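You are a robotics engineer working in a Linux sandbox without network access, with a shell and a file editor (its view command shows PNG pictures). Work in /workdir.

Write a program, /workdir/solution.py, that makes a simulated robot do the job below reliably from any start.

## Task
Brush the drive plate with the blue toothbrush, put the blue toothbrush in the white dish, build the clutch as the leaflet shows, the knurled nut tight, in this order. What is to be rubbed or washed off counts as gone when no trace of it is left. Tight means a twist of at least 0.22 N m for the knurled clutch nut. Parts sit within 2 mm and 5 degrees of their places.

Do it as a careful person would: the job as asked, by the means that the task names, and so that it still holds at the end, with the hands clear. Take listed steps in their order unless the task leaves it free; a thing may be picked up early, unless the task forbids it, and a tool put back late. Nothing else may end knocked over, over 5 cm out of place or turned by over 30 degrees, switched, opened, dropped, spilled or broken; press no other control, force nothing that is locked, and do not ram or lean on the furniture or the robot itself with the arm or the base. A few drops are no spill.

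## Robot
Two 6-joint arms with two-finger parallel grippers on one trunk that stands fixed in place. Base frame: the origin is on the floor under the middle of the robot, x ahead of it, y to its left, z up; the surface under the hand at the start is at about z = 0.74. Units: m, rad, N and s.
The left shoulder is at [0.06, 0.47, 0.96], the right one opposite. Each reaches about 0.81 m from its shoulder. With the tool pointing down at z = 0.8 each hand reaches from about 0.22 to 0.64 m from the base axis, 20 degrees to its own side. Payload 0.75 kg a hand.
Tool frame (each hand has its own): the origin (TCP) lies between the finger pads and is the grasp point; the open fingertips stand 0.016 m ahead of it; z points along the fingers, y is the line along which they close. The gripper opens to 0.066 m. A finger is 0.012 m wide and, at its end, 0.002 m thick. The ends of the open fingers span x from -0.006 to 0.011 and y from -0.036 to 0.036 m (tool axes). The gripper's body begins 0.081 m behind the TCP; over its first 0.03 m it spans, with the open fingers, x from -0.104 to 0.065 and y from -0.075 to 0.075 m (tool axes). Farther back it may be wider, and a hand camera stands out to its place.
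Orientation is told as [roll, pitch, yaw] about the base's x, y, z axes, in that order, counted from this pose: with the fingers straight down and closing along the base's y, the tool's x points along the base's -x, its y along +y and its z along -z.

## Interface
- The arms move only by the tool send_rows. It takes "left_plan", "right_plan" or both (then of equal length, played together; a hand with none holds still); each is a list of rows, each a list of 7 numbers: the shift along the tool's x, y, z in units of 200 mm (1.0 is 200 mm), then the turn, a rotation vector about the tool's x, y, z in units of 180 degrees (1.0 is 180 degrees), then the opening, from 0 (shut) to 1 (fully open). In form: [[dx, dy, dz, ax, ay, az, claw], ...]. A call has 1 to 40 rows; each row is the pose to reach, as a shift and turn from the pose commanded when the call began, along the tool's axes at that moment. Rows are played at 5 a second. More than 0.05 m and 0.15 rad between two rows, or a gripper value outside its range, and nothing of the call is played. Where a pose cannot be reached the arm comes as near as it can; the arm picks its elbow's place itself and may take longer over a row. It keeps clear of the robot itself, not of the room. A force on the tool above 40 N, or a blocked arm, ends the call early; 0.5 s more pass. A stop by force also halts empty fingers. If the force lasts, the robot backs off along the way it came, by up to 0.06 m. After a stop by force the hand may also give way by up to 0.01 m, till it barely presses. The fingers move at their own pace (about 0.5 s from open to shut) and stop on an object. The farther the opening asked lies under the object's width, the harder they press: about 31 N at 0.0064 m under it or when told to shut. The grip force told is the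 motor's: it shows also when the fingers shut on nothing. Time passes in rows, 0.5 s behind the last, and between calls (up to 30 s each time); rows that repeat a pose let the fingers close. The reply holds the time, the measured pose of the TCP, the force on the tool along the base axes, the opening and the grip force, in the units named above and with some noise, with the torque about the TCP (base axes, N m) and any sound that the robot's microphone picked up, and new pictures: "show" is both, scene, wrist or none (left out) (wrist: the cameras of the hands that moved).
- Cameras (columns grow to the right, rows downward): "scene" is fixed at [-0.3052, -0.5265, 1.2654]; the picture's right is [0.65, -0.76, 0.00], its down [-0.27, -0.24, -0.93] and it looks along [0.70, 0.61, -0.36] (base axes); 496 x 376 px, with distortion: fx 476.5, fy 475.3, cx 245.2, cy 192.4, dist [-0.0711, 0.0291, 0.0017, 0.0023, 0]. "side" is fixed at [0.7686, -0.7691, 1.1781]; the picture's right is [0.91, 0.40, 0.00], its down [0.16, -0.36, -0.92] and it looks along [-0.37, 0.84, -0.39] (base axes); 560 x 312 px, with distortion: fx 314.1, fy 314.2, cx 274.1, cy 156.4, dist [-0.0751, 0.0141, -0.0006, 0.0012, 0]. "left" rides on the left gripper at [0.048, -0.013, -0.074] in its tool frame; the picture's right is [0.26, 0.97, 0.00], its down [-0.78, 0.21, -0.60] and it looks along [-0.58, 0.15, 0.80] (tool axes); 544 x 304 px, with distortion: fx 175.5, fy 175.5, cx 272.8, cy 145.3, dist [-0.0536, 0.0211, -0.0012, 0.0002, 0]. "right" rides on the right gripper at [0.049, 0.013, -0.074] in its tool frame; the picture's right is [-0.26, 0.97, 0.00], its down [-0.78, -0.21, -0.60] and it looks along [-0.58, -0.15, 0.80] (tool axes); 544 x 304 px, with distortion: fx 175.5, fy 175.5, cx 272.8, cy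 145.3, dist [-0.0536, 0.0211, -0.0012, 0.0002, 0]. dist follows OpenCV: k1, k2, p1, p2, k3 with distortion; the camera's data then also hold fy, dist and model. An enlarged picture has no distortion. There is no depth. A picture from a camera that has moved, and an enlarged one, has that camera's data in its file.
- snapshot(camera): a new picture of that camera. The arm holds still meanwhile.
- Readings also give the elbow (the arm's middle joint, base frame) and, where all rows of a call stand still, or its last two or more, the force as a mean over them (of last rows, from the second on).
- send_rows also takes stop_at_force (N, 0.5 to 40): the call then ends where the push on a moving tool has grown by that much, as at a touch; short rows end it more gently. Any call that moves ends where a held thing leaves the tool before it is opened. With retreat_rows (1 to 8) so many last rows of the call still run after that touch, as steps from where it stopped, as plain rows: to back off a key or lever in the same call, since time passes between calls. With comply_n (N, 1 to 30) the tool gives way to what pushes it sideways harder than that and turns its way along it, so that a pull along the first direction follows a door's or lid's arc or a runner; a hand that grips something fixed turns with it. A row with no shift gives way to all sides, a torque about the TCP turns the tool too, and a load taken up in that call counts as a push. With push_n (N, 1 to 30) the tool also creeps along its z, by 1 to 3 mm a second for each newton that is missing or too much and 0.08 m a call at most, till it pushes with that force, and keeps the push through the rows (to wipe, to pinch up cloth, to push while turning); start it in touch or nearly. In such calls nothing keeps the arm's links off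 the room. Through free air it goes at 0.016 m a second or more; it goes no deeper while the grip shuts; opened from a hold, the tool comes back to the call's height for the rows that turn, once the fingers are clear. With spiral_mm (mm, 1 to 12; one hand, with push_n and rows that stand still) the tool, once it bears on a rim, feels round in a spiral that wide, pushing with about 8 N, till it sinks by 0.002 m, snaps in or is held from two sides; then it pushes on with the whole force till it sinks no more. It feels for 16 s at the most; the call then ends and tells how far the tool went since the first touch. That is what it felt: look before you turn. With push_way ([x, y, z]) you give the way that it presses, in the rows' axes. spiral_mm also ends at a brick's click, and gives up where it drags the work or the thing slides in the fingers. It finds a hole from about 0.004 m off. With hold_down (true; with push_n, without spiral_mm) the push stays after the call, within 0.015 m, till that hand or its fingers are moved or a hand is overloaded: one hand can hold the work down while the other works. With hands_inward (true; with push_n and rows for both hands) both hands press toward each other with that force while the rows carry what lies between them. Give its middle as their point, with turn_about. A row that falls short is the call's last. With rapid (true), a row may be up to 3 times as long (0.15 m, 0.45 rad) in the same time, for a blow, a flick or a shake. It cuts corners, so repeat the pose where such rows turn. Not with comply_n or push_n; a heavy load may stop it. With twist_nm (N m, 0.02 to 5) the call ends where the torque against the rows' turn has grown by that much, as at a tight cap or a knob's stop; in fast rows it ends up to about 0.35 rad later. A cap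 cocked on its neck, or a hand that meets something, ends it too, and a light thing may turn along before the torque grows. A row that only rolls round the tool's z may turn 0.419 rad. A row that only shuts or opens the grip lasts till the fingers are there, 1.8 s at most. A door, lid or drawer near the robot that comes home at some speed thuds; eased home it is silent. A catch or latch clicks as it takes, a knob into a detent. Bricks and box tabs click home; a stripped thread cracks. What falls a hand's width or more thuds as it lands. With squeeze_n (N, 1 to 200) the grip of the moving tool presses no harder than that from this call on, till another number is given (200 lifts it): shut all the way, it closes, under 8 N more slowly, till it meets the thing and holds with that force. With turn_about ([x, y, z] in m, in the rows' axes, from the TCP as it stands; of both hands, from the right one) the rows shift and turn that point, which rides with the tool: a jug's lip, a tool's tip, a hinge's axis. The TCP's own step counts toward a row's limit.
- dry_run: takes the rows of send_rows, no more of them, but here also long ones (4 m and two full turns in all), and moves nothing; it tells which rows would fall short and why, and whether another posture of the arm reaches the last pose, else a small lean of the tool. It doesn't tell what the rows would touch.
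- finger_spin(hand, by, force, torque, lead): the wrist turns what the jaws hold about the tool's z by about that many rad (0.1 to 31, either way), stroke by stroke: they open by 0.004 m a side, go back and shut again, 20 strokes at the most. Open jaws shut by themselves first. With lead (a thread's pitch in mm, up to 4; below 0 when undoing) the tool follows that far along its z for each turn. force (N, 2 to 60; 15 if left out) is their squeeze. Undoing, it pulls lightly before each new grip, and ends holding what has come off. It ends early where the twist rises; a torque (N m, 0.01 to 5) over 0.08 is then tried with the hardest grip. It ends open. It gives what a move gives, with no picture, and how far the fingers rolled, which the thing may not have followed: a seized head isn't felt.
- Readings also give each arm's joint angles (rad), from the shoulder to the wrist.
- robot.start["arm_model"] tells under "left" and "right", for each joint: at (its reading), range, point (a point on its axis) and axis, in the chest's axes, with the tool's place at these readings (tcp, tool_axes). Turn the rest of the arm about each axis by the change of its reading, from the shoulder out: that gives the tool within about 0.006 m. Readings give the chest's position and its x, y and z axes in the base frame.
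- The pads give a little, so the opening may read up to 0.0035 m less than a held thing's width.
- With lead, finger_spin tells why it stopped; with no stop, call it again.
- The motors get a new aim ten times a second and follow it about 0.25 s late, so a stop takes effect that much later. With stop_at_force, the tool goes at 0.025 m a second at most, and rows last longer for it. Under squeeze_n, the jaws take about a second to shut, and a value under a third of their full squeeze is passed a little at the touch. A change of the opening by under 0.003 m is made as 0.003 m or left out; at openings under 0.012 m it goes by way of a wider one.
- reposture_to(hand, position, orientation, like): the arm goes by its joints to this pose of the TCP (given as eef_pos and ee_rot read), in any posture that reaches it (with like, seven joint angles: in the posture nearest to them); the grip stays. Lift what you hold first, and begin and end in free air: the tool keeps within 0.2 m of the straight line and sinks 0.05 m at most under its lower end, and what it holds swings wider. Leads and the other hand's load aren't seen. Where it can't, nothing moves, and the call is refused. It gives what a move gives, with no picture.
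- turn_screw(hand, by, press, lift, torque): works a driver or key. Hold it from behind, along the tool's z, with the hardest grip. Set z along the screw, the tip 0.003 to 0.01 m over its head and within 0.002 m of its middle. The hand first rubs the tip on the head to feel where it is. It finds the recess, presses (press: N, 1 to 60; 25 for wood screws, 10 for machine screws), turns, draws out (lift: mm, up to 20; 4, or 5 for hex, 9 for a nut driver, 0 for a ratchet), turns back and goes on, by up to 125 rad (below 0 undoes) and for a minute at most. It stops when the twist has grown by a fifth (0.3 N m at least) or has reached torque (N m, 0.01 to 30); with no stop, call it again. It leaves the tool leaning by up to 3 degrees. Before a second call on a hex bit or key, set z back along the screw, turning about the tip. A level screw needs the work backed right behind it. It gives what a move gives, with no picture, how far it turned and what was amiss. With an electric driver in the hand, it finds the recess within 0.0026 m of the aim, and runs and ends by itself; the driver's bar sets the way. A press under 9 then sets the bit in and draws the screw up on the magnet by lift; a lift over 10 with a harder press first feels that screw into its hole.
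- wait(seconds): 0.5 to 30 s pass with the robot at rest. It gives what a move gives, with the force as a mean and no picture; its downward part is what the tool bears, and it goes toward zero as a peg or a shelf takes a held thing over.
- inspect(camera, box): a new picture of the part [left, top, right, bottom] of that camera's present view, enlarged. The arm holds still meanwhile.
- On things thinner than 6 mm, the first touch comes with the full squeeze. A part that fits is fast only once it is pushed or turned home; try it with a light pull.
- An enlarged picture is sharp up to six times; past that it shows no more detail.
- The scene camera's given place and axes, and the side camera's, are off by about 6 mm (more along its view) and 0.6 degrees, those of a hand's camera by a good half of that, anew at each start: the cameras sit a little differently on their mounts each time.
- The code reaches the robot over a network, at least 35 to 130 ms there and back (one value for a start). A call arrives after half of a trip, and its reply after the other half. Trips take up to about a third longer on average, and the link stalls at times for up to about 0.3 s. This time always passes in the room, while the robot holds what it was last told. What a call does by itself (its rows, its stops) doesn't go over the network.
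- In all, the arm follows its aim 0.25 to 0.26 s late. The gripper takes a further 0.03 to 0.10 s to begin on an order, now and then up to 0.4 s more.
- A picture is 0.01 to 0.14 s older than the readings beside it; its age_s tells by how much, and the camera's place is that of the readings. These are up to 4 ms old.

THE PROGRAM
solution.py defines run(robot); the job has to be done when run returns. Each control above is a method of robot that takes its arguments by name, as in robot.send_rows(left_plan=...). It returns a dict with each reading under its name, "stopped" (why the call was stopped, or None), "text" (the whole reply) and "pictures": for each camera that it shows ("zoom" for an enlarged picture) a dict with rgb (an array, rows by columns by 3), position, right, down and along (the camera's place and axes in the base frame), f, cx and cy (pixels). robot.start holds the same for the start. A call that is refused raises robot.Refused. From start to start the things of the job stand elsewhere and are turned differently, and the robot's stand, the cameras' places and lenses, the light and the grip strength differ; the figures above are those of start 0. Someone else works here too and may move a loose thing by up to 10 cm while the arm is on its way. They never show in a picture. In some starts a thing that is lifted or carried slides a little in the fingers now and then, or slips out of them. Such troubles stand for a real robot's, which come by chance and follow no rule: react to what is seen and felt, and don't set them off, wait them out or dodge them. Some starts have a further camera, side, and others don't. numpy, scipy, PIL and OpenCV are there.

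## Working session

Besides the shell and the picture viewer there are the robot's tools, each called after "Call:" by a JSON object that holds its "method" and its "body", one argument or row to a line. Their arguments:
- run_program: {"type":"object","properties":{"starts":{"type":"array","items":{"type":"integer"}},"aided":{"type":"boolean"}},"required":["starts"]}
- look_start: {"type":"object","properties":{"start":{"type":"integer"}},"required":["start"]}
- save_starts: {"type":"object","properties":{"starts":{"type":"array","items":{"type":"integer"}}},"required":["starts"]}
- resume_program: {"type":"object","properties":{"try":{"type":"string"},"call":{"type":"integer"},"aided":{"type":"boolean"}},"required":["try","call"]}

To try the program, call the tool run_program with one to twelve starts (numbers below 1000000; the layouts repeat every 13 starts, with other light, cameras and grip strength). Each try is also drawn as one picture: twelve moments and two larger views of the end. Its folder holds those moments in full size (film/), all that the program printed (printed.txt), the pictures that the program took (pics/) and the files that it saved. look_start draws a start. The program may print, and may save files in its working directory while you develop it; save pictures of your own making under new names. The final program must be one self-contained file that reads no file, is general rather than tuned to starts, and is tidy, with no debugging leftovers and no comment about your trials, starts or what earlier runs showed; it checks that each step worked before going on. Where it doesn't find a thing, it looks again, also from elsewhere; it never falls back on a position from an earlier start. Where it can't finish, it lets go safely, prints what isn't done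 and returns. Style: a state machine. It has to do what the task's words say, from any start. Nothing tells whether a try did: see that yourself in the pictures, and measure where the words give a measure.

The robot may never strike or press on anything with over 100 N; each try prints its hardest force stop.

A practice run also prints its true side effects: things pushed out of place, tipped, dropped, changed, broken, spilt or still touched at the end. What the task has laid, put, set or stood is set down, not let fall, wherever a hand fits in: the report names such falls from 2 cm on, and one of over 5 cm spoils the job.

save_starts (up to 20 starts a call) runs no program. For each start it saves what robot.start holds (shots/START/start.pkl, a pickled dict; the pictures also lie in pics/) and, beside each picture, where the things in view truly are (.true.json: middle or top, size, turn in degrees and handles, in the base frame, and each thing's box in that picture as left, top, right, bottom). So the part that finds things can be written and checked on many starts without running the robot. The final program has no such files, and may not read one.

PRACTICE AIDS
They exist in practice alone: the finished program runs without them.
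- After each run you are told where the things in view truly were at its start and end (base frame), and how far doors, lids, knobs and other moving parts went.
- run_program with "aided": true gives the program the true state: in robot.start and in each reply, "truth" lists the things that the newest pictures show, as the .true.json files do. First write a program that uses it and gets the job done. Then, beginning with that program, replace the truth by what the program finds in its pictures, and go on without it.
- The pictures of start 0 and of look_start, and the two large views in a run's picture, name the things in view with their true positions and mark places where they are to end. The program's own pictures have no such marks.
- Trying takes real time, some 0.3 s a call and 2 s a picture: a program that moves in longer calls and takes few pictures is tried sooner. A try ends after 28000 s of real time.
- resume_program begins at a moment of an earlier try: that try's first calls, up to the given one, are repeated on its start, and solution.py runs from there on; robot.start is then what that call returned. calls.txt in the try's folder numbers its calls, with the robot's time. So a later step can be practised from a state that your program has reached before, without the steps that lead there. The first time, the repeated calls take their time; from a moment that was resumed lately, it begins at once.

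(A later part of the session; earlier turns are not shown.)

```bash
cd /workdir; cat src/e_view.py devshapes.py base0.py lib.py
```

```text
# ----------------------------------------------------------------------------- pictures

class View:
    """An enlarged (pinhole) picture. Poses of things are given in its camera's frame."""

    def __init__(self, picture):
        self.rgb = picture["rgb"]
        self.f, self.centre = picture["f"], np.array([picture["cx"], picture["cy"]])
        axes = np.column_stack([picture["right"], picture["down"], picture["along"]])
        self.told = pose(picture["position"], Rotation.from_matrix(axes).as_matrix())
        self.size = np.array(self.rgb.shape[1::-1])
        self.smooth = cv2.GaussianBlur(np.sqrt(self.rgb.astype(np.float32) + 4) * 8, (0, 0), 0.7)
        self.free = np.ones(self.rgb.shape[:2], np.uint8)
        self._slopes = {}

    def pixels(self, points):
        return self.centre + self.f * points[..., :2] / np.maximum(points[..., 2:], 1e-4)

    def rays(self, pixels):
        pixels = np.asarray(pixels, float)
        return np.concatenate([(pixels - self.centre) / self.f, np.ones_like(pixels[..., :1])], -1)

    def open_at(self, pixels, border=3):
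        inside = np.all((pixels > border) & (pixels < self.size - 1 - border), -1)
        index = np.clip(np.round(pixels), 0, self.size - 1).astype(int)
        return inside & (self.free[index[..., 1], index[..., 0]] > 0)

    def sample(self, pixels, image=None):
        pixels = pixels.astype(np.float32)
        return cv2.remap(self.smooth if image is None else image, pixels[..., 0], pixels[..., 1],
                         cv2.INTER_LINEAR, borderMode=cv2.BORDER_REPLICATE)

    def outline(self, shape, T, others=()):
        """The visible edge points of a shape: camera-frame points, pixels, normals, weights."""
        points, tangents, weight = shape.edges(inv(T)[:3, 3])
        points, tangents = move(T, points), tangents @ T[:3, :3].T
        pixels = self.pixels(points)
        along = self.pixels(points + 1e-4 * tangents) - pixels
        seen = np.linalg.norm(along, axis=1) * points[:, 2] / (self.f * 1e-4)
        weight = weight * self.open_at(pixels) * np.minimum(1, 1.5 * seen) * (points[:, 2] > 0.02)
        for other, place in others:
            back = inv(place)
            weight = weight * ~other.hides(move(back, points), back[:3, 3], 0.4 * MM)
        return points, pixels, unit(along)[:, ::-1] * [1, -1], weight

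    def edges_across(self, pixels, normals, reach):
        """Offsets along the normals at which the picture has an edge, and their strengths."""
        offsets = np.arange(-reach - 1.5, reach + 1.6, 0.5)
        tangents = normals[:, ::-1] * [1, -1]
        line = pixels[:, None] + offsets[:, None] * normals[:, None]
        profile = sum(self.sample(line + side * tangents[:, None]) for side in (-2, -1, 0, 1, 2)) / 5
        slope = np.linalg.norm(profile[:, 3:] - profile[:, :-3], axis=2) / 1.5
        before, here, after = slope[:, :-2], slope[:, 1:-1], slope[:, 2:]
        peak = (here > before) & (here >= after)
        fine = 0.25 * (before - after) / np.minimum(before - 2 * here + after, -1e-6)
        return (offsets[2:-3] + 0.25 + np.clip(fine, -0.3, 0.3),
                peak * here ** 2 / (here ** 2 + EDGE_SLOPE ** 2))

    def slopes(self, blur):
        """For each of eight directions, how strongly an edge runs across it near each pixel."""
        if blur not in self._slopes:
            image = cv2.GaussianBlur(self.smooth, (0, 0), 0.7)
            gx, gy = (cv2.Sobel(image, cv2.CV_32F, *d) / 8 for d in ((1, 0), (0, 1)))
            total = np.sum(gx * gx + gy * gy, 2)
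            maps = []
            for angle in np.arange(8) * np.pi / 8:
                across = np.sum((gx * np.cos(angle) + gy * np.sin(angle)) ** 2, 2)
                strength = (2 * across - total).clip(0) / (total + EDGE_SLOPE ** 2)
                strength = np.where(self.free > 0, strength, 0.15).astype(np.float32)
                maps.append(cv2.GaussianBlur(strength, (0, 0), blur)
                            - 0.6 * cv2.GaussianBlur(strength, (0, 0), 4 * blur + 4))
            self._slopes[blur] = np.array(maps)
        return self._slopes[blur]

    def match(self, shape, T, reach, others=(), blur=1.0):
        """The best score of the shape's outline within reach pixels, and the pose there."""
        _, pixels, normals, weight = self.outline(shape, T, others)
        use = weight > 0
        if use.sum() < 6:
            return -1.0, T
        reach = int(reach)
        maps = np.pad(self.slopes(blur), ((0, 0), (reach, reach), (reach, reach)))
        bins = np.round(np.arctan2(normals[:, 1], normals[:, 0]) * 8 / np.pi).astype(int) % 8
        score = np.zeros((2 * reach + 1, 2 * reach + 1), np.float32)
        for (u, v), k, w in zip(np.round(pixels[use]).astype(int), bins[use], weight[use]):
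            score += w * maps[k, v:v + 2 * reach + 1, u:u + 2 * reach + 1]
        v, u = np.unravel_index(np.argmax(score), score.shape)
        middle = np.average(pixels[use], 0, weight[use])
        old, new = unit(self.rays(middle)), unit(self.rays(middle + [u - reach, v - reach]))
        return float(score[v, u] / weight.sum()), pose(axes=rot(np.cross(old, new))) @ T


EDGE_SLOPE = 3.0


class Fit:
    """A fitted pose, with the share of the outline found and the information it carries."""

    def __init__(self, T, share, count, information):
        self.T, self.share, self.count, self.information = T, share, count, information


def refine(shape, T, sights, spread, reach=6.0, anchor=None):
    """Fit the pose T of a shape to its edges in one or more pictures.

    sights: (view, pose of T's frame in that camera, [(hiding shape, pose in T's frame)]).
    spread: how far the pose may lie from the anchor, along and about the shape's own axes.
    """
    anchor = T if anchor is None else anchor
    prior = np.diag(1 / np.square(spread)) if np.ndim(spread) == 1 else np.linalg.inv(spread)
    widths = [w for w in (reach / 2, reach / 3) if w > 1.6] + [1.6, 1.0, 0.7]
    share = count = 0.0
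    information = np.zeros((6, 6))
    for width in widths:
        found = []
        for view, frame, others in sights:
            placed = frame @ T
            points, pixels, normals, weight = view.outline(
                shape, placed, [(s, frame @ P) for s, P in others])
            use = weight > 0
            if not use.any():
                continue
            points, normals = points[use], normals[use]
            push = np.c_[normals, -np.sum(normals * points[:, :2], 1) / points[:, 2]]
            push = (push * view.f / points[:, 2:]) @ placed[:3, :3]
            jacobian = np.c_[push, np.cross(move(inv(placed), points), push)]
            found.append((jacobian, weight[use],
                          *view.edges_across(pixels[use], normals, np.ceil(2.5 * width))))
        if not found:
            return Fit(T, 0.0, 0.0, information)
        jacobian, weight, offsets, strength = (np.concatenate(part) for part in zip(*found))
        step, away = np.zeros(6), step_of(inv(anchor) @ T)
        for _ in range(6):
            miss = offsets - (jacobian @ step)[:, None]
            belief = strength * np.exp(-0.5 * (miss / width) ** 2)
            total = belief.sum(1)
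            trust = weight * total / (total + 0.15) / (2 * width) ** 2
            target = np.sum(belief * offsets, 1) / (total + 1e-9)
            information = jacobian.T @ (jacobian * trust[:, None])
            step = np.linalg.solve(information + prior, jacobian.T @ (trust * target) - prior @ away)
        T = T @ nudge(step)
        near = np.max(strength * (np.abs(miss) < 1.0), 1) > 0.3
        count = float(weight @ near)
        share = count / weight.sum()
    return Fit(T, share, count, information)

from lib import *
PAR=dict(
jig=dict(half=70,bz=8,bb=0.0,bolt=58,boltr=6.0,boltz=12,fr=51,fz0=43,fz1=48,hr=29.3,hz=57,nr=25.8,nw=8,sr=7.75,sz=91,tr=5.6,tz=104,ttr=5,kw=3.4,kr=10.2,kz=69),
friction=dict(ro=50,ri=31,t=4,tr=54.5,tw=12,tz=3),
steel=dict(ro=50,ri=31,t=2,tr=27,tw=6,ph=0.),
cover=dict(ro=47,t=2.5,br=21,bi=15,h=13),
nut=dict(ro=17.7,ri=6,h=14),
spring=dict(ro=6,ri=4,h=22,wr=6),
plate=dict(ro=57.5,z0=3,z1=7,tr=62.5,ti=56.5,tw=14,tz=7.5,hp=37.5,hr=6.7,hph=0.,ip=50,ir=2.8,iph=0.,br=14,bi=8.4,h=34),
)
def jig(half,bz,bb,bolt,boltr,boltz,fr,fz0,fz1,hr,hz,nr,nw,sr,sz,tr,tz,ttr,kw,kr,kz):
    s=Shape(2*np.pi); q=spokes(4)
    s.line((half,-66,bz),(half,66,bz),24,(-1,0,0),q); s.line((half,-66,bb),(half,66,bb),24,(1,0,0),q)
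    for a in q: s.ring(boltr,boltz,12,-1,polar(bolt*2**.5,a+np.pi/4))
    s.ring(fr,fz1,120,-1); s.ring(fr,fz0,120,1); s.body(0,fr,fz0,fz1); s.body(0,23.5,8,fz0)
    g=(6,-np.pi/2,nw+1)
    s.ring(hr,hz,90,-1,gaps=g); s.ring(hr,fz1,90,1,gaps=g); s.body(0,hr-0.5,fz1,hz)
    n=spokes(6,-np.pi/2)
    s.line((nr,-nw/2+1,hz),(nr,nw/2-1,hz),3,(-1,0,0),n)
    for sg in(1,-1): s.line((nr+.5,sg*nw/2,hz-1),(hr-.7,sg*nw/2,hz-1),2,(0,sg,0),n); s.line((hr-.3,sg*nw/2,fz1+1),(hr-.3,sg*nw/2,hz-2),3,(1,0,0),n)
    s.body(0,sr,hz,sz,10); s.body(0,tr,sz,tz,4); s.ring(ttr,tz,20); s.ring(sr,hz,20,1)
    for sg in(1,-1): s.line((sg*kw/2,-kr,hz+1),(sg*kw/2,-kr,kz-1),4)
    return s
def friction(ro,ri,t,tr,tw,tz):
    s=Shape(np.pi/4); s.ring(ro,t,128); s.ring(ri,t,96); s.body(ri,ro,0,t)
    s.line((tr,-tw/2+1,tz),(tr,tw/2-1,tz),4,(-1,0,0),spokes(8))
    for sg in(1,-1): s.line((ro+1,sg*tw/2,tz),(tr-.5,sg*tw/2,tz),2,(0,-sg,0),spokes(8))
    return s
def steel(ro,ri,t,tr,tw,ph):
    s=Shape(np.pi/3); s.ring(ro,t,128); s.ring(ro,0,128,1); g=(6,ph/30,tw+2); s.ring(ri,t,96,gaps=g);s.ring(ri,0,96,-1,gaps=g); s.body(ri,ro,0,t)
    n=spokes(6,ph/30)
    s.line((tr,-tw/2+.5,t),(tr,tw/2-.5,t),3,turns=n)
    for sg in(1,-1): s.line((tr+.5,sg*tw/2,t),(ri-.7,sg*tw/2,t),2,(0,-sg,0),n)
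    return s
def cover(ro,t,br,bi,h):
    s=Shape(); s.ring(ro,t,128,-1); s.ring(ro,0,128,1); s.ring(br,h,64); s.ring(bi,h,48); s.ring(br,t,64,1); s.body(bi,ro,0,t); s.body(bi,br,t,h,3)
    return s
def nut(ro,ri,h):
    s=Shape(); s.ring(ro,h,80); s.ring(ro,0,80,1); s.ring(ri,h,40); s.body(ri,ro,0,h,6); return s
def spring(ro,ri,h,wr):
    s=Shape(); s.ring(ro,h,40,-1); s.ring(ro,0,40,1); s.ring(ri,h,30); s.body(ri,wr,0,h,12); return s
def plate(ro,z0,z1,tr,ti,tw,tz,hp,hr,hph,ip,ir,iph,br,bi,h):
    s=Shape(2*np.pi); g=(8,np.pi/8,tw+2)
    s.ring(ro,z1,128,-1,gaps=g); s.ring(ro,z0,128,1,gaps=g)
    n=spokes(8,np.pi/8)
    s.line((tr,-tw/2+1,tz),(tr,tw/2-1,tz),4,(-1,0,0),n); s.line((tr,-tw/2+1,0),(tr,tw/2-1,0),4,(1,0,0),n); s.line((ti,-tw/2+1,tz),(ti,tw/2-1,tz),4,turns=n)
    for sg in(1,-1): s.line((ti+1,sg*tw/2,tz),(tr-.5,sg*tw/2,tz),3,(0,-sg,0),n)
    for a in spokes(7,hph/37): s.ring(hr,z1,20,1,polar(hp,a)); s.ring(hr,z0,20,-1,polar(hp,a),weight=.5)
    s.ring(ir,z1,12,1,polar(ip,np.pi+iph/48))
    s.ring(br,h,40,-1); s.ring(bi,h,30); s.body(bi,br,z1,h,4); s.body(bi,17,z1,14)
    return s
MK=dict(jig=jig,friction=friction,steel=steel,cover=cover,nut=nut,spring=spring,plate=plate)
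def draw(view,items,scale=2):
    im=cv2.resize(view.rgb[:,:,::-1],None,fx=scale,fy=scale,interpolation=cv2.INTER_CUBIC)
    for it in items:
        sh,T=it[:2]; col=it[2] if len(it)>2 else (0,255,255)
        _,px,_,w=view.outline(sh,T)
        for u in px[w>0]: cv2.circle(im,tuple(np.round(((u+.5)*scale-.5)*16).astype(int)),14,col,-1,cv2.LINE_AA,4)
    return im
def grid(ims,cols,out='/workdir/v/a.png'):
    h=max(i.shape[0] for i in ims); w=max(i.shape[1] for i in ims)
    ims=[np.pad(i,((0,h-i.shape[0]),(0,w-i.shape[1]),(0,0))) for i in ims]
    while len(ims)%cols: ims.append(ims[0]*0)
    cv2.imwrite(out,np.vstack([np.hstack(ims[i:i+cols]) for i in range(0,len(ims),cols)]))
def darkmask(v):
    g=cv2.GaussianBlur(v.rgb.max(2),(0,0),1); m=(g<42).astype(np.uint8)
    m=cv2.morphologyEx(m,cv2.MORPH_OPEN,np.ones((7,7),np.uint8))
    n,l,st,_=cv2.connectedComponentsWithStats(m)
    m=np.isin(l,[i for i in range(1,n) if st[i,4]>2500]).astype(np.uint8)
    v.free=1-cv2.dilate(m,np.ones((9,9),np.uint8))
import numpy as np, pickle, time
from scipy.spatial.transform import Rotation as Rot
R0=np.diag([-1.,1,-1])
def rpy2R(a): return Rot.from_euler('xyz',a).as_matrix()@R0
def down(yaw=0,pitch=0,roll=0): return Rot.from_euler('z',yaw,degrees=True).as_matrix()@Rot.from_euler('xy',[roll,pitch],degrees=True).as_matrix()@R0
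class B:
    def __init__(s,robot):
        s.r=robot; s.last=dict(robot.start); s.claw={h:min(1,s.last[h+'_width']/0.066+0.002) for h in('left','right')}; s.log=[]
    def upd(s,r):
        s.last.update({k:v for k,v in r.items() if k!='pictures'}); return r
    def pose(s,h): return np.array(s.last[h+'_eef_pos']),rpy2R(s.last[h+'_ee_rot'])
    def rel(s,h,dp,dR=np.eye(3),claw=None,step=0.03,hold=1,**kw):
        p,R=s.pose(h); d=R.T@np.array(dp,float); w=R.T@Rot.from_matrix(dR).as_rotvec()
        n=int(max(1,np.ceil(np.linalg.norm(d)/step),np.ceil(np.linalg.norm(w)/0.14)))
        if claw is not None: s.claw[h]=claw
        rows=[[*(d*k/n/0.2),*(w*k/n/np.pi),s.claw[h]] for k in range(1,n+1)]
        rows+=[rows[-1]]*hold
        rows=[[float(x) for x in r] for r in rows]
        return s.upd(s.r.send_rows(**{h+'_plan':rows},**kw))
    def go(s,h,p,R,it=2,**kw):
        for i in range(it):
            q,Q=s.pose(h); r=s.rel(h,np.array(p)-q,R@Q.T,**kw)
            q,Q=s.pose(h); print('go',h,np.round(p,3),'err mm',np.round((q-p)*1e3,1),'deg',np.round(Rot.from_matrix(Q@R.T).as_rotvec(degrees=True),1),s.last[h+'_wrist_force'],r['stopped'])
        return r
    def pic(s,cam,box=None,tag=''):
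        r=s.r.inspect(camera=cam,box=[int(b) for b in box]) if box is not None else s.r.snapshot(camera=cam)
        p=r['pictures']['zoom' if box is not None else cam]
        s.log.append(dict(tag=tag,cam=cam,box=box,pic=p,state={k:v for k,v in s.last.items() if k not in('pictures','arm_model')},truth=r.get('truth')))
        return p
    def save(s): pickle.dump(s.log,open('log.pkl','wb'))
    def lookat(s,h,target,dist,yaw=0,pitch=0,it=2):
        R=down(yaw,pitch); sg=1 if h=='right' else -1
        cam=np.array([0.049,0.013*sg,-0.074]); al=np.array([-0.58,-0.15*sg,0.80])
        p=np.array(target)-R@(cam+al*dist)
        return s.go(h,p,R,it=it)
def zbox(z,c=(272,152)): return [c[0]-272/z,c[1]-152/z,c[0]+272/z,c[1]+152/z]
import glob,os
for _f in sorted(glob.glob('/workdir/src/[a-z]_*.py')): exec(compile(open(_f).read(),_f,'exec'),globals())
```

```bash
cd /workdir; cat solution.py | head -190; cat t3.py t4.py bundle.py ortho.py mont.py
```

```text
import cv2
import numpy as np
from scipy.spatial.transform import Rotation

MM = 1e-3
DEG = np.pi / 180
UP = np.array([0.0, 0.0, 1.0])
FINGERS_DOWN = np.diag([-1.0, 1.0, -1.0])


# ----------------------------------------------------------------------------- poses

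def rot(vector):
    return cv2.Rodrigues(np.asarray(vector, float))[0]


def rotvec(matrix):
    return Rotation.from_matrix(matrix[:3, :3]).as_rotvec()


def pose(place=(0, 0, 0), axes=None):
    T = np.eye(4)
    T[:3, 3] = place
    if axes is not None:
        T[:3, :3] = axes
    return T


def flat(x, y, z, yaw=0.0):
    return pose((x, y, z), rot(UP * yaw))


def inv(T):
    return pose(-T[:3, :3].T @ T[:3, 3], T[:3, :3].T)


def move(T, points):
    return np.asarray(points) @ T[:3, :3].T + T[:3, 3]


def shifted(T, shift):
    return pose(T[:3, 3] + shift, T[:3, :3])


def nudge(step):
    """The pose that shifts by step[:3] and turns by step[3:]."""
    return pose(step[:3], rot(step[3:]))


def step_of(T):
    return np.r_[T[:3, 3], rotvec(T)]


def yaw_of(T):
    return np.arctan2(T[1, 0], T[0, 0])


def tilt_of(T):
    return np.arccos(np.clip(abs(T[2, 2]), 0, 1))


def wrap(angle, period=2 * np.pi):
    return (angle + period / 2) % period - period / 2


def unit(v):
    return v / np.maximum(np.linalg.norm(v, axis=-1, keepdims=True), 1e-12)


def polar(radius, angle, z=0.0):
    radius, angle, z = np.broadcast_arrays(radius, angle, z)
    return np.stack([radius * np.cos(angle), radius * np.sin(angle), z], -1)


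def length(v):
    return float(np.linalg.norm(v))


# ----------------------------------------------------------------------------- kinematics

class Chain:
    """The joints of one arm, from the model that the robot gives of itself."""

    JOINTS = [0, 1, 3, 4, 5, 6]

    def __init__(self, model, chest):
        at = np.array(model["at"])[self.JOINTS]
        self.limits = np.array(model["range"])[self.JOINTS]
        self.axes = unit(np.array(model["axis"])[self.JOINTS])
        self.points = np.array(model["point"])[self.JOINTS] + chest
        self.tool = pose(np.array(model["tcp"]) + chest,
                         Rotation.from_matrix(np.array(model["tool_axes"]).T).as_matrix())
        self.tool, self.points, self.axes = self.forward(-at)
        self.shoulder = self.points[1]
        self.upper = self.points[2] - self.shoulder
        self.fore = length(self.points[4] - self.points[2])
        self.hand = length(self.tool[:3, 3] - self.points[4])

    def forward(self, q):
        """The tool's pose, and a point on and the axis of each joint."""
        T, points, axes = np.eye(4), [], []
        for angle, point, axis in zip(q, self.points, self.axes):
            points.append(move(T, point))
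            axes.append(T[:3, :3] @ axis)
            R = rot(axis * angle)
            T = T @ pose(point - R @ point, R)
        return T @ self.tool, np.array(points), np.array(axes)

    def stretch(self, T):
        """The wrist's distance from the shoulder."""
        return length(T[:3, 3] - self.hand * T[:3, 2] - self.shoulder)

    def inverse(self, T):
        """The joint angles for a pose, with the elbow up and the wrist bent down."""
        w = T[:3, 3] - self.hand * T[:3, 2] - self.shoulder
        a, b, d = length(self.upper), self.fore, length(w)
        bend = np.arccos(np.clip((d * d - a * a - b * b) / (2 * a * b), -1, 1))
        lean = np.arctan2(self.upper[0], self.upper[2])
        aim = np.arctan2(np.hypot(w[0], w[1]), w[2])
        swing = np.arctan2(w[1], w[0])
        pitch = aim - np.arctan2(b * np.sin(bend), a + b * np.cos(bend)) - lean
        forearm = rot(UP * swing) @ rot([0, pitch + bend + lean, 0])
        M = forearm.T @ T[:3, :3] @ self.tool[:3, :3].T
        q = np.array([swing, pitch, bend + lean, np.arctan2(M[1, 2], M[0, 2]),
                      np.arccos(np.clip(M[2, 2], -1, 1)), np.arctan2(M[2, 1], -M[2, 0])])
        return q * np.sign(self.axes[np.arange(6), [2, 1, 1, 2, 1, 2]])

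import numpy as np, pickle, time
from scipy.spatial.transform import Rotation as Rot
R0=np.diag([-1.,1,-1])
def rpy2R(a): return Rot.from_euler('xyz',a).as_matrix()@R0
def down(yaw=0,pitch=0,roll=0): return Rot.from_euler('z',yaw,degrees=True).as_matrix()@Rot.from_euler('xy',[roll,pitch],degrees=True).as_matrix()@R0
class B:
    def __init__(s,robot):
        s.r=robot; s.last=dict(robot.start); s.claw={h:min(1,s.last[h+'_width']/0.066+0.002) for h in('left','right')}; s.log=[]
    def upd(s,r):
        s.last.update({k:v for k,v in r.items() if k!='pictures'}); return r
    def pose(s,h): return np.array(s.last[h+'_eef_pos']),rpy2R(s.last[h+'_ee_rot'])
    def rel(s,h,dp,dR=np.eye(3),claw=None,step=0.03,hold=1,**kw):
        p,R=s.pose(h); d=R.T@np.array(dp,float); w=R.T@Rot.from_matrix(dR).as_rotvec()
        n=int(max(1,np.ceil(np.linalg.norm(d)/step),np.ceil(np.linalg.norm(w)/0.14)))
        if claw is not None: s.claw[h]=claw
        rows=[[*(d*k/n/0.2),*(w*k/n/np.pi),s.claw[h]] for k in range(1,n+1)]
        rows+=[rows[-1]]*hold
        rows=[[float(x) for x in r] for r in rows]
        return s.upd(s.r.send_rows(**{h+'_plan':rows},**kw))
    def go(s,h,p,R,it=2,**kw):
        for i in range(it):
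            q,Q=s.pose(h); r=s.rel(h,np.array(p)-q,R@Q.T,**kw)
            q,Q=s.pose(h); print('go',h,np.round(p,3),'err mm',np.round((q-p)*1e3,1),'deg',np.round(Rot.from_matrix(Q@R.T).as_rotvec(degrees=True),1),s.last[h+'_wrist_force'],r['stopped'])
        return r
    def pic(s,cam,box=None,tag=''):
        r=s.r.inspect(camera=cam,box=[int(b) for b in box]) if box is not None else s.r.snapshot(camera=cam)
        p=r['pictures']['zoom' if box is not None else cam]
        s.log.append(dict(tag=tag,cam=cam,box=box,pic=p,state={k:v for k,v in s.last.items() if k not in('pictures','arm_model')},truth=r.get('truth')))
        return p
    def save(s): pickle.dump(s.log,open('log.pkl','wb'))
    def lookat(s,h,target,dist,yaw=0,pitch=0,it=2):
        R=down(yaw,pitch); sg=1 if h=='right' else -1
        cam=np.array([0.049,0.013*sg,-0.074]); al=np.array([-0.58,-0.15*sg,0.80])
        p=np.array(target)-R@(cam+al*dist)
        return s.go(h,p,R,it=it)
def zbox(z,c=(272,152)): return [c[0]-272/z,c[1]-152/z,c[0]+272/z,c[1]+152/z]
def run(robot):
    b=B(robot)
    b.go('left',[0.3,0.45,1.0],down(0),it=1)
    b.lookat('right',[0.495,-0.28,0.744],0.17,pitch=10)
    for h in('right','left'):
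        for c in (1,0.6,0.3,0):
            b.rel(h,[0,0,0],claw=c,hold=4)
            b.pic(h,zbox(1.0),'fing'); b.pic(h,zbox(3.5,(272,125)),'tip')
        b.rel(h,[0,0,0],claw=1,hold=3)
    b.go('right',[0.42,-0.1,0.92],down(0),it=1)
    b.lookat('right',[0.371-0.02,0.003,0.75],0.19,pitch=32)
    for c in [(240,105),(300,105),(240,150),(300,150)]: b.pic('right',zbox(4,c),'plate')
    b.pic('right',zbox(2.4,(272,125)),'plate')
    b.lookat('right',[0.462,-0.114,0.755],0.2,yaw=90,pitch=-25)
    b.pic('right',zbox(1.8,(272,110)),'brush')
    b.lookat('right',[0.462,-0.114,0.755],0.25,yaw=90,pitch=30)
    b.pic('right',zbox(2.2,(272,100)),'brush')
    b.go('right',[0.3,-0.45,1.0],down(0),it=1)
    b.go('left',[0.52,0.22,0.9],down(0,-20),it=1)
    b.pic('left',zbox(1.5,(272,145)),'leaf')
    b.save()
from devshapes import *
import pickle
from scipy.optimize import least_squares
F=pickle.load(open('fit1.pkl','rb')); par,Ts=pickle.load(open('fit3.pkl','rb')); res=pickle.load(open('fit2.pkl','rb'))
ch=Chain(pickle.load(open('shots/2/start.pkl','rb'))['arm_model']['left'],np.array([0,0,.96]))
D=[]
for name,TT in (('jig',Ts),('friction',res['friction'][1]),('cover',res['cover'][1])):
    E=[e for n,e,T in F if n==name]
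    for e,T in zip(E,TT):
        st=e['state']; tool=pose(st['left_eef_pos'],Rotation.from_euler('xyz',st['left_ee_rot']).as_matrix()@FINGERS_DOWN)
        v=View(e['pic']); D.append((name,ch.inverse(tool),inv(tool)@v.told,T))
M=D[0][2]; print(np.round(np.std([step_of(inv(M)@d[2]) for d in D],0)*1e3,2)); M=M@nudge(np.mean([step_of(inv(M)@d[2]) for d in D],0)); print(M.round(4))
def grav(q):
    T,P,A=ch.forward(q); ms=[(0.5*(P[1]+P[2]),.8,1),(P[2]*.4+P[4]*.6,.75,2),(P[4]*.6+T[:3,3]*.4,.7,5)]
    return np.array([sum(np.cross(c-P[j],[0,0,-9.81*m])@A[j] for c,m,k in ms if k>=j) for j in range(6)])
G=[grav(d[1]) for d in D]; print(np.round(G[:3],2))
for label,use in dict(joints=[1,0,0,0],jm=[1,1,0,0],jmb=[1,1,1,0],jmg=[1,1,0,1],jmbg=[1,1,1,1]).items():
    def res_(x,show=False):
        dq=x[:6]; m=x[6:12]*use[1]; b=x[12:18]*use[2]; c=x[18:24]*use[3]
        W=dict(jig=flat(*x[24:26],.74,x[26]*0),friction=flat(.539,.347,.754),cover=flat(.283,.278,.74))
        out=[]
        for (n,q,_,T),g in zip(D,G):
            X=nudge(b)@ch.forward(q+dq+c*g)[0]@M@nudge(m)@T
            e=np.r_[(X[:3,3]-W[n][:3,3])/3e-4,X[:2,2]/2e-3,yaw_of(X)/2e-3 if n=='jig' else 0]
            out.append(e if n=='jig' else e*.6)
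        if show: print(label,'rms mm',np.round(np.sqrt(np.mean(np.square(out),0))[:3]*.3,2),'deg',np.round(np.sqrt(np.mean(np.square(out),0))[3:]*2e-3/DEG,2),'\n  dq',np.round(dq/DEG,2),'m',np.round(m[:3]*1e3,1),np.round(m[3:]/DEG,2),'b',np.round(b[:3]*1e3,1),np.round(b[3:]/DEG,2),'c deg/Nm',np.round(c/DEG,2),x[24:26].round(4))
        return np.r_[np.ravel(out),x[:6]/.05,x[6:9]/.003,x[9:12]/.006,x[12:15]/.01,x[15:18]/.01,x[18:24]/.05,x[26]]
    r=least_squares(res_,np.r_[np.zeros(24),.47,.167,0],x_scale=.01); res_(r.x,True)
from devshapes import *
import pickle
from scipy.optimize import least_squares
L=pickle.load(open('runs/007_start2/log.pkl','rb'))
def verts(p,w,sg):
    x0,x1,yi,yo,zt,xa,xb,ya,yb,ya2,yb2=p; zb=-24
    V=np.array([[x0,yi,zt],[x1,yi,zt],[x1,yo,zt],[x0,yo,zt],[xa,ya2,zb],[xb,ya,zb],[xb,yb,zb],[xa,yb2,zb]],float)
    V[:,1]=(V[:,1]+w/2)*sg; return V*MM
def samples(v,C,V):
    px=v.pixels(move(C,V)); hull=cv2.convexHull(px.astype(np.float32),returnPoints=False).ravel(); out=[]
    for a,b in zip(hull,np.roll(hull,-1)):
        if a>=4 and b>=4: continue
        n=int(max(2,np.linalg.norm(px[a]-px[b])/6)); 
        for t in (np.arange(n)+.5)/n: out.append((a,b,t))
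    return out
ims=[]
for hand in('right','left'):
    E=[e for e in L if e['cam']==hand and e['tag'] in('fing','tip')]; vs=[View(e['pic']) for e in E]; W=[e['state'][hand+'_width']*1e3 for e in E]
    st=E[0]['state']; tool=pose(st[hand+'_eef_pos'],Rotation.from_euler('xyz',st[hand+'_ee_rot']).as_matrix()@FINGERS_DOWN); M=inv(tool)@vs[0].told
    print(hand,W[::2]); print(M.round(4))
    x=np.r_[-3,8,0,1.2,16,-17,22,5,19,5,19,np.zeros(4)]; x0=x.copy()
    for width in (10,8,6,4,3,2,1.5,1,1):
        def cam(x): return inv(M@nudge(np.r_[0,0,0,0,0,0]))@nudge(np.r_[0,x[11]*MM,0,x[12:15]*DEG])
        obs=[]
        for v,w in zip(vs,W):
            if w<5: continue
            for sg in(1,-1):
                V=verts(x[:11],w,sg); S=np.array(samples(v,cam(x),V)); a,b,t=S[:,0].astype(int),S[:,1].astype(int),S[:,2:]
                P=v.pixels(move(cam(x),V[a]*(1-t)+V[b]*t)); d=v.pixels(move(cam(x),V)); nr=unit(d[b]-d[a])[:,::-1]*[1,-1]; ok=v.open_at(P)&(P[:,1]<v.centre[1]+v.f*0.25)
                if ok.sum()==0: continue
                off,s=v.edges_across(P[ok],nr[ok],np.ceil(2.5*width)); bb=s**3*np.exp(-.5*(off/width)**2); tot=bb.sum(1); tg=(bb*off).sum(1)/(tot+1e-9)
                obs.append((v,w,sg,a[ok],b[ok],t[ok],P[ok]+nr[ok]*tg[:,None],nr[ok],tot/(tot+.1)))
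        def f(x):
            r=[]
            for v,w,sg,a,b,t,Q,nr,wt in obs:
                V=verts(x[:11],w,sg); r.append(np.sum((v.pixels(move(cam(x),V[a]*(1-t)+V[b]*t))-Q)*nr,1)*wt)
            return np.r_[np.concatenate(r),(x[:12]-x0[:12])/3,x[12:]/.3]
        r=least_squares(f,x,loss='soft_l1',f_scale=width/2); x=r.x
    print('x0,x1,yi,yo,zt,xa,xb,ya,yb,ya2,yb2 | dy rot',x.round(2),'rms',np.median(np.abs(r.fun)))
    for v,w in list(zip(vs,W))[0:4:1]:
        im=v.rgb[:,:,::-1].copy()
        for sg in(1,-1):
            px=v.pixels(move(cam(x),verts(x[:11],w,sg))); cv2.polylines(im,[np.round(cv2.convexHull(px.astype(np.float32))*16).astype(int)],True,(0,255,255),1,cv2.LINE_AA,4)
        ims.append(im)
grid(ims,4)
from devshapes import *
def bundle(name,par,views,Ts,fixed,widths=(3,2.5,2,2,1.5,1.5,1,1,1,.7,.7,.7),mk=None):
    mk=mk or MK[name]; par=dict(par); keys=[k for k in par if k not in fixed]; K=len(keys); Ts=list(Ts); p0=np.array([par[k] for k in keys],float)
    for width in widths:
        sh=mk(**par); alts=[mk(**{**par,k:par[k]+1e-3}) for k in keys]
        N=K+6*len(views); H=np.zeros((N,N)); g=np.zeros(N); shares=[]
        for i,(v,T) in enumerate(zip(views,Ts)):
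            pts,px,nr,w=v.outline(sh,T); use=w>0
            Jp=np.stack([np.sum((v.pixels(move(T,a.edges(inv(T)[:3,3])[0]))-px)*nr,1)/1e-3 if len(a.rows)==len(sh.rows) else 0*w for a in alts],1)[use]
            pts,px,nr,w=pts[use],px[use],nr[use],w[use]
            push=np.c_[nr,-np.sum(nr*pts[:,:2],1)/pts[:,2]]; push=(push*v.f/pts[:,2:])@T[:3,:3]
            J=np.zeros((len(w),N)); J[:,:K]=Jp; J[:,K+6*i:K+6*i+6]=np.c_[push,np.cross(move(inv(T),pts),push)]
            off,st=v.edges_across(px,nr,np.ceil(2.5*width)); b=st*np.exp(-.5*(off/width)**2); tot=b.sum(1); tr=w*tot/(tot+.15)/width**2; tg=(b*off).sum(1)/(tot+1e-9)
            H+=J.T@(J*tr[:,None]); g+=J.T@(tr*tg); shares.append(np.mean(np.max(st*(abs(off)<1),1)>.3))
        H[np.arange(N),np.arange(N)]+=np.r_[np.full(K,1.),np.tile([1e4,1e4,1e4,1e3,1e3,1e3],len(views))]
        d=np.linalg.solve(H,g)
        for k,x in zip(keys,d): par[k]+=x
        Ts=[T@nudge(d[K+6*i:K+6*i+6]) for i,T in enumerate(Ts)]
    sd=np.sqrt(np.diag(np.linalg.inv(H)))[:K]
    print(name,' '.join('%s=%.2f(%.2f)'%(k,par[k],s) for k,s in zip(keys,sd)),'share %.2f'%np.mean(shares))
    return par,Ts
if __name__=='__main__':
    import pickle
    F=pickle.load(open('fit1.pkl','rb')); res={}; ims=[]
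    for name,fixed in dict(jig=['half','bz'],friction=['ro','t'],steel=['ro','t','ph'],cover=['ro','h'],nut=['h'],spring=['ro'],plate=['h','hp']).items():
        vs=[View(e['pic']) for n,e,T in F if n==name]; [darkmask(v) for v in vs]; Ts=[T for n,e,T in F if n==name]
        if name=='plate':
            Ts=[]
            for v in vs:
                sh=plate(**PAR['plate']); T0=inv(v.told)@flat(.371,.003,.74,-89*DEG)@pose(axes=rot(np.array([0,0,0])*DEG))
                T0=inv(v.told)@pose((.376,.008,.741),rot(np.array([2.5,1,-2.5])*DEG)@rot(UP*-89*DEG))
                s,T=max((v.match(sh,pose(T0[:3,3]*sc,T0[:3,:3])@flat(0,0,0,y*DEG),50,blur=1.) for sc in(.97,.985,1,1.015,1.03) for y in(-4,-2,0,2,4)),key=lambda t:t[0])
                Ts.append(refine(sh,T,[(v,np.eye(4),[])],[.003]*3+[.02]*3,4).T)
        par,Ts=bundle(name,PAR[name],vs,Ts,fixed); res[name]=(par,Ts)
        sel={'jig':(0,4,9),'plate':(0,1,3,5),'steel':(1,),'cover':(0,)}.get(name,())
        ims+=[draw(vs[i],[(MK[name](**par),Ts[i])],2)[:,220:870] for i in sel]
    pickle.dump(res,open('fit2.pkl','wb')); grid(ims,3)
import numpy as np,cv2
def projd(p,X):
    d=np.asarray(X)-p['position']; x=d@p['right']; y=d@p['down']; z=d@p['along']
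    x=x/z;y=y/z
    if 'dist' in p:
        k1,k2,p1,p2,k3=p['dist']; r2=x*x+y*y; s=1+k1*r2+k2*r2*r2
        x,y=x*s+2*p1*x*y+p2*(r2+2*x*x), y*s+p1*(r2+2*y*y)+2*p2*x*y
    return np.stack([p['cx']+p['f']*x,p['cy']+p.get('fy',p['f'])*y],-1)
def ortho(p,z,xr=(0.2,0.85),yr=(-0.5,0.75),res=0.002):
    xs=np.arange(xr[1],xr[0],-res); ys=np.arange(yr[1],yr[0],-res)
    X,Y=np.meshgrid(xs,ys,indexing='ij')
    uv=projd(p,np.stack([X,Y,X*0+z],-1)).astype(np.float32)
    return cv2.remap(p['rgb'],uv[...,0],uv[...,1],cv2.INTER_CUBIC)
def back(p,uv,z):
    d=p['right']*(uv[0]-p['cx'])/p['f']+p['down']*(uv[1]-p['cy'])/p['f']+p['along']
    return p['position']+d*(z-p['position'][2])/d[2]
import sys,cv2,numpy as np,os
def mont(files,out,cols=3,scale=1.0):
    ims=[]
    for f in files:
        im=cv2.imread(f)
        if scale!=1: im=cv2.resize(im,None,fx=scale,fy=scale,interpolation=cv2.INTER_CUBIC if scale>1 else cv2.INTER_AREA)
        cv2.putText(im,os.path.basename(f)[:-4],(3,14),0,0.5,(0,255,255),1)
        ims.append(im)
    h=max(i.shape[0] for i in ims); w=max(i.shape[1] for i in ims)
    ims=[np.pad(i,((0,h-i.shape[0]),(0,w-i.shape[1]),(0,0))) for i in ims]
    while len(ims)%cols: ims.append(ims[0]*0)
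    cv2.imwrite(out,np.vstack([np.hstack(ims[i:i+cols]) for i in range(0,len(ims),cols)]))
if __name__=='__main__':
    mont(sys.argv[3:],'/workdir/v/a.png',int(sys.argv[1]),float(sys.argv[2]))
```

View /workdir/start0/pics/000_scene.png

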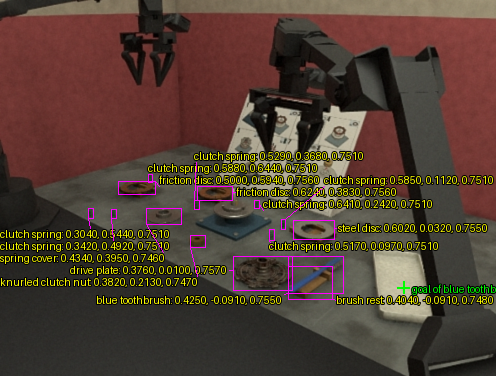

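```bash
cd /workdir; ls runs; ls shots/0 shots/0/pics; python3 -c "
import json
d=json.load(open('shots/0/pics/000_scene.true.json')) if __import__('os').path.exists('shots/0/pics/000_scene.true.json') else None
print(json.dumps(d)[:2500])
import pickle
s=pickle.load(open('shots/0/start.pkl','rb')); print(s.keys()); print(s['arm_model']['left']); print({k:(v if k!='rgb' else v.shape) for k,v in s['pictures']['scene'].items()})
"
```

```text
002_start10
003_start10
004_start0
004_start1
004_start11
004_start12
004_start2
004_start3
004_start4
004_start5
004_start6
004_start7
004_start8
004_start9
005_start8
006_start2
007_start2
shots/0:
pics
start.pkl

shots/0/pics:
000_left.json
000_left.png
000_left.true.json
000_right.json
000_right.png
000_right.true.json
000_scene.json
000_scene.png
000_scene.true.json
000_side.json
000_side.png
000_side.true.json
{"time_s": 0.0, "things": [{"name": "blue toothbrush", "centre": [0.425, -0.091, 0.755], "size": [0.19, 0.016, 0.015], "yaw": -1.0, "tilt": 177, "foot_top_z": [0.744, 0.766], "box": [288, 256, 343, 293]}, {"name": "drive plate", "centre": [0.376, 0.01, 0.757], "size": [0.123, 0.123, 0.034], "yaw": 92.0, "tilt": 0, "foot_top_z": [0.74, 0.774], "box": [233, 256, 292, 290]}, {"name": "brush dish", "top": [0.516, -0.233, 0.744], "size": [0.094, 0.234], "yaw": -61.0}, {"name": "friction disc", "centre": [0.624, 0.383, 0.756], "size": [0.109, 0.109, 0.004], "yaw": -93.0, "tilt": 0, "foot_top_z": [0.754, 0.758], "box": [197, 186, 232, 200]}, {"name": "steel disc", "centre": [0.602, 0.032, 0.755], "size": [0.1, 0.1, 0.002], "yaw": -97.0, "tilt": 0, "foot_top_z": [0.754, 0.756], "box": [293, 220, 334, 239]}, {"name": "friction disc", "centre": [0.5, 0.594, 0.756], "size": [0.109, 0.109, 0.004], "yaw": -87.0, "tilt": 0, "foot_top_z":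 [0.754, 0.758], "box": [118, 181, 155, 194]}, {"name": "clutch spring", "centre": [0.588, 0.644, 0.751], "size": [0.012, 0.012, 0.022], "yaw": 51.0, "tilt": 0, "foot_top_z": [0.74, 0.762], "box": [148, 174, 152, 182]}, {"name": "clutch spring", "centre": [0.304, 0.544, 0.751], "size": [0.012, 0.012, 0.022], "yaw": 44.0, "tilt": 0, "foot_top_z": [0.74, 0.762], "box": [88, 208, 93, 218]}, {"name": "clutch spring", "centre": [0.342, 0.492, 0.751], "size": [0.012, 0.012, 0.022], "yaw": 169.0, "tilt": 0, "foot_top_z": [0.74, 0.762], "box": [111, 209, 116, 218]}, {"name": "clutch spring", "centre": [0.517, 0.097, 0.751], "size": [0.012, 0.012, 0.022], "yaw": 39.0, "tilt": 0, "foot_top_z": [0.74, 0.762], "box": [269, 229, 274, 240]}, {"name": "clutch spring", "centre": [0.529, 0.368, 0.751], "size": [0.012, 0.012, 0.022], "yaw": -132.0, "tilt": 0, "foot_top_z": [0.74, 0.762], "box": [194, 200, 199, 209]}, {"name": "clutch spring", "centre": [0.641, 0.242, 0.751], "size": [0.012, 0.012, 0.022], "yaw": 62.0, "tilt": 0, "foot_top_z": [0.74, 0.762], "box": [254, 200, 259, 208]}, {"name": "clutch spring", "centre": [0.585, 0.112, 0.751], "size": [0.012, 0.012, 0.022], "yaw": -40.0, "tilt": 0, "foot_top_z": [0.74, 0.762], "box": [281, 219, 285, 229]}, {"name": "spring cover", "centre": [0.434, 0.395, 0.746], "size": [0.094, 0.094, 0.013], "yaw": 138.0, "tilt": 0, "foot_top_z": [0.74, 0.753], "box": [146, 208, 181, 224]}, {"name": "knurled clutch nut", "centre": [0.382, 0.213, 0.747], "size": [0.036, 0.036, 0.014], "yaw": 6.0, "tilt": 0, "foot_top_z"
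dict_keys(['stopped', 'text', 'time', 'left_eef_pos', 'left_ee_rot', 'left_wrist_force', 'left_torque', 'left_width', 'left_gripper_force', 'left_joint angles', 'left_elbow', 'right_eef_pos', 'right_ee_rot', 'right_wrist_force', 'right_torque', 'right_width', 'right_gripper_force', 'right_joint angles', 'right_elbow', 'chest position', 'chest axes', 'pictures', 'arm_model'])
{'at': [0.48415, -0.06388, 0.0, 1.44531, -0.00017, 1.77378, 0.48189], 'range': [[-3.05433, 3.05433], [-1.81514, 1.22173], [0.0, 0.0], [0.03491, 3.10669], [-3.05433, 3.05433], [-1.8326, 2.19911], [-3.05433, 3.05433]], 'point': [[0.06, 0.47, -0.048], [0.06, 0.47, 0.0], [0.06, 0.47, 0.0], [0.0957, 0.4513, 0.3032], [0.2695, 0.3598, 0.3408], [0.3564, 0.3141, 0.3596], [0.3552, 0.3148, 0.2549]], 'axis': [[0.0, 0.0, -1.0], [0.4654, 0.8851, 0.0], [0.0, 0.0, 0.0], [0.4654, 0.8851, 0.0], [-0.8693, 0.4571, -0.1882], [0.4654, 0.8851, 0.0001], [0.012, -0.0065, 0.9999]], 'slides': [False, False, False, False, False, False, False], 'tcp': [0.3541, 0.3154, 0.1599], 'tool_axes': [[-0.9999, 0.0014, 0.0112], [0.0015, 1.0, 0.0064], [-0.0112, 0.0065, -0.9999]]}
{'position': array([-0.3052, -0.5265,  1.2654]), 'right': array([ 0.6547, -0.7559,  0.    ]), 'down': array([-0.2737, -0.2371, -0.9321]), 'along': array([ 0.7045,  0.6103, -0.3622]), 'f': 476.5, 'cx': 245.2, 'cy': 192.4, 'fy': 475.3, 'dist': array([-0.0711,  0.0291,  0.0017,  0.0023,  0.    ]), 'model': 'radial', 'age_s': 0.02, 'rgb': (376, 496, 3)}
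```

```bash
cd /workdir; cat > lay.py <<'E'
import json,glob,numpy as np
def layout(s):
    T={}
    for f in sorted(glob.glob(f'/workdir/shots/{s}/pics/*.true.json')):
        for t in json.load(open(f))['things']:
            c=t.get('centre',t.get('top')); T[(t['name'],round(c[0],2),round(c[1],2))]=t
    return list(T.values())
if __name__=='__main__':
    for s in range(13):
        L=layout(s); out=[]
        for t in sorted(L,key=lambda t:t['name']):
            c=t.get('centre',t.get('top')); n=t['name']
            n={'blue toothbrush':'B','drive plate':'P','brush dish':'D','friction disc':'F','steel disc':'S','clutch spring':'s','spring cover':'C','knurled clutch nut':'N'}.get(n,n)
            if 'rest' in n: continue
            out.append('%s(%d,%d%s)'%(n,c[0]*1e3,c[1]*1e3,'' if n in 'sCN' else ';%d'%t['yaw']))
        print(s,' '.join(out))
E
python3 lay.py; ls runs/007_start2 runs/007_start2/pics
```

```text
0 B(425,-91;-1) D(516,-233;-61) s(588,644) s(304,544) s(342,492) s(517,97) s(529,368) s(641,242) s(585,112) P(376,10;92) F(624,383;-93) F(500,594;-87) N(382,213) C(434,395) S(602,32;-97)
1 B(496,-244;8) D(587,-354;-98) s(639,319) s(520,155) s(475,53) s(593,-34) s(451,93) s(409,363) s(529,0) P(462,-95;88) F(712,212;-92) F(658,427;-95) N(453,307) C(546,243) S(697,-146;-104)
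2 B(462,-114;-8) D(495,-280;-87) s(316,533) s(382,440) s(549,113) s(286,372) s(434,360) s(380,307) s(359,647) P(371,3;-89) F(539,347;-101) F(556,535;-97) N(275,129) C(283,278) S(545,-8;-91)
3 B(435,-189;-3) D(545,-323;-106) s(546,233) s(427,371) s(546,371) s(494,241) P(454,-68;21) F(654,312;-79) F(682,483;-88) N(396,325) C(414,114) S(649,-62;-66) white dish(545,-323;-106)
4 B(382,-130;5) D(435,-240;-85) s(331,445) s(332,385) s(613,164) s(540,62) s(554,442) s(593,324) s(619,99) P(346,5;114) F(489,343;-109) F(534,527;-98) N(385,309) C(290,178) S(556,-21;-92)
5 B(417,-87;-8) D(537,-224;-115) s(381,570) s(600,334) s(372,252) s(411,519) s(504,331) s(290,295) P(409,53;54) F(576,418;-83) F(565,552;-89) N(648,228) C(433,418) S(601,53;-61)
6 B(465,-189;17) D(481,-346;-78) s(355,419) s(571,395) s(367,595) s(607,345) s(401,343) s(361,107) s(604,126) P(339,-5;-13) F(508,296;-107) F(528,487;-106) N(323,326) C(333,221) S(525,-71;-101)
7 B(438,-199;-2) D(439,-312;-78) s(662,230) s(533,373) s(373,439) s(435,417) s(684,355) s(352,500) s(403,455) P(358,-50;122) F(583,262;-92) F(551,500;-71) N(636,151) C(432,319) S(556,-103;-84)
8 B(433,-212;7) D(492,-329;-84) s(279,95) s(321,332) s(327,399) s(653,209) s(318,135) s(419,440) s(409,356) P(406,-75;175) F(620,299;-79) F(537,466;-94) N(365,55) C(389,225) S(608,-97;-103)
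9 B(438,-185;0) D(441,-329;-64) s(287,149) s(437,302) s(502,306) s(446,219) s(286,216) s(441,344) s(639,152) P(402,-64;71) F(579,283;-90) F(637,430;-89) N(366,304) C(369,177) S(587,-100;-97)
10 B(355,-188;-2) D(404,-291;-87) s(573,460) s(359,258) s(284,461) s(406,237) s(268,529) s(622,508) s(435,215) P(337,-42;-31) F(549,277;-75) F(456,501;-68) N(317,316) C(307,122) S(571,-51;-111)
11 B(413,-114;-2) D(495,-284;-112) s(463,261) s(323,357) s(484,411) s(564,420) s(492,331) s(487,530) s(475,295) P(414,16;-103) F(584,332;-92) F(594,521;-115) N(396,134) C(360,245) S(579,-46;-88)
12 B(398,-86;-1) D(539,-235;-116) s(396,456) s(376,626) s(422,535) s(375,559) s(355,503) s(485,507) s(489,346) P(358,19;87) F(573,418;-86) F(579,571;-80) N(622,220) C(368,292) S(546,20;-73)
runs/007_start2:
calls.txt
film
film.png
log.pkl
pics
printed.txt
solution.py

runs/007_start2/pics:
000_left.json
000_left.png
000_right.json
000_right.png
000_scene.json
000_scene.png
000_side.json
000_side.png
006_zoom.json
006_zoom.png
007_zoom.json
007_zoom.png
009_zoom.json
009_zoom.png
010_zoom.json
010_zoom.png
013_zoom.json
013_zoom.png
014_zoom.json
014_zoom.png
016_zoom.json
016_zoom.png
017_zoom.json
017_zoom.png
021_zoom.json
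021_zoom.png
022_zoom.json
022_zoom.png
024_zoom.json
024_zoom.png
025_zoom.json
025_zoom.png
027_zoom.json
027_zoom.png
028_zoom.json
028_zoom.png
031_zoom.json
031_zoom.png
032_zoom.json
032_zoom.png
038_zoom.json
038_zoom.png
039_zoom.json
039_zoom.png
040_zoom.json
040_zoom.png
041_zoom.json
041_zoom.png
042_zoom.json
042_zoom.png
046_zoom.json
046_zoom.png
049_zoom.json
049_zoom.png
053_zoom.json
053_zoom.png
```

```bash
cd /workdir; P=runs/007_start2/pics; python3 mont.py 3 1 $P/006_zoom.png $P/007_zoom.png $P/016_zoom.png $P/038_zoom.png $P/039_zoom.png $P/040_zoom.png $P/042_zoom.png $P/046_zoom.png $P/049_zoom.png $P/053_zoom.png $P/013_zoom.png $P/041_zoom.png
```

```text
(no output)
```

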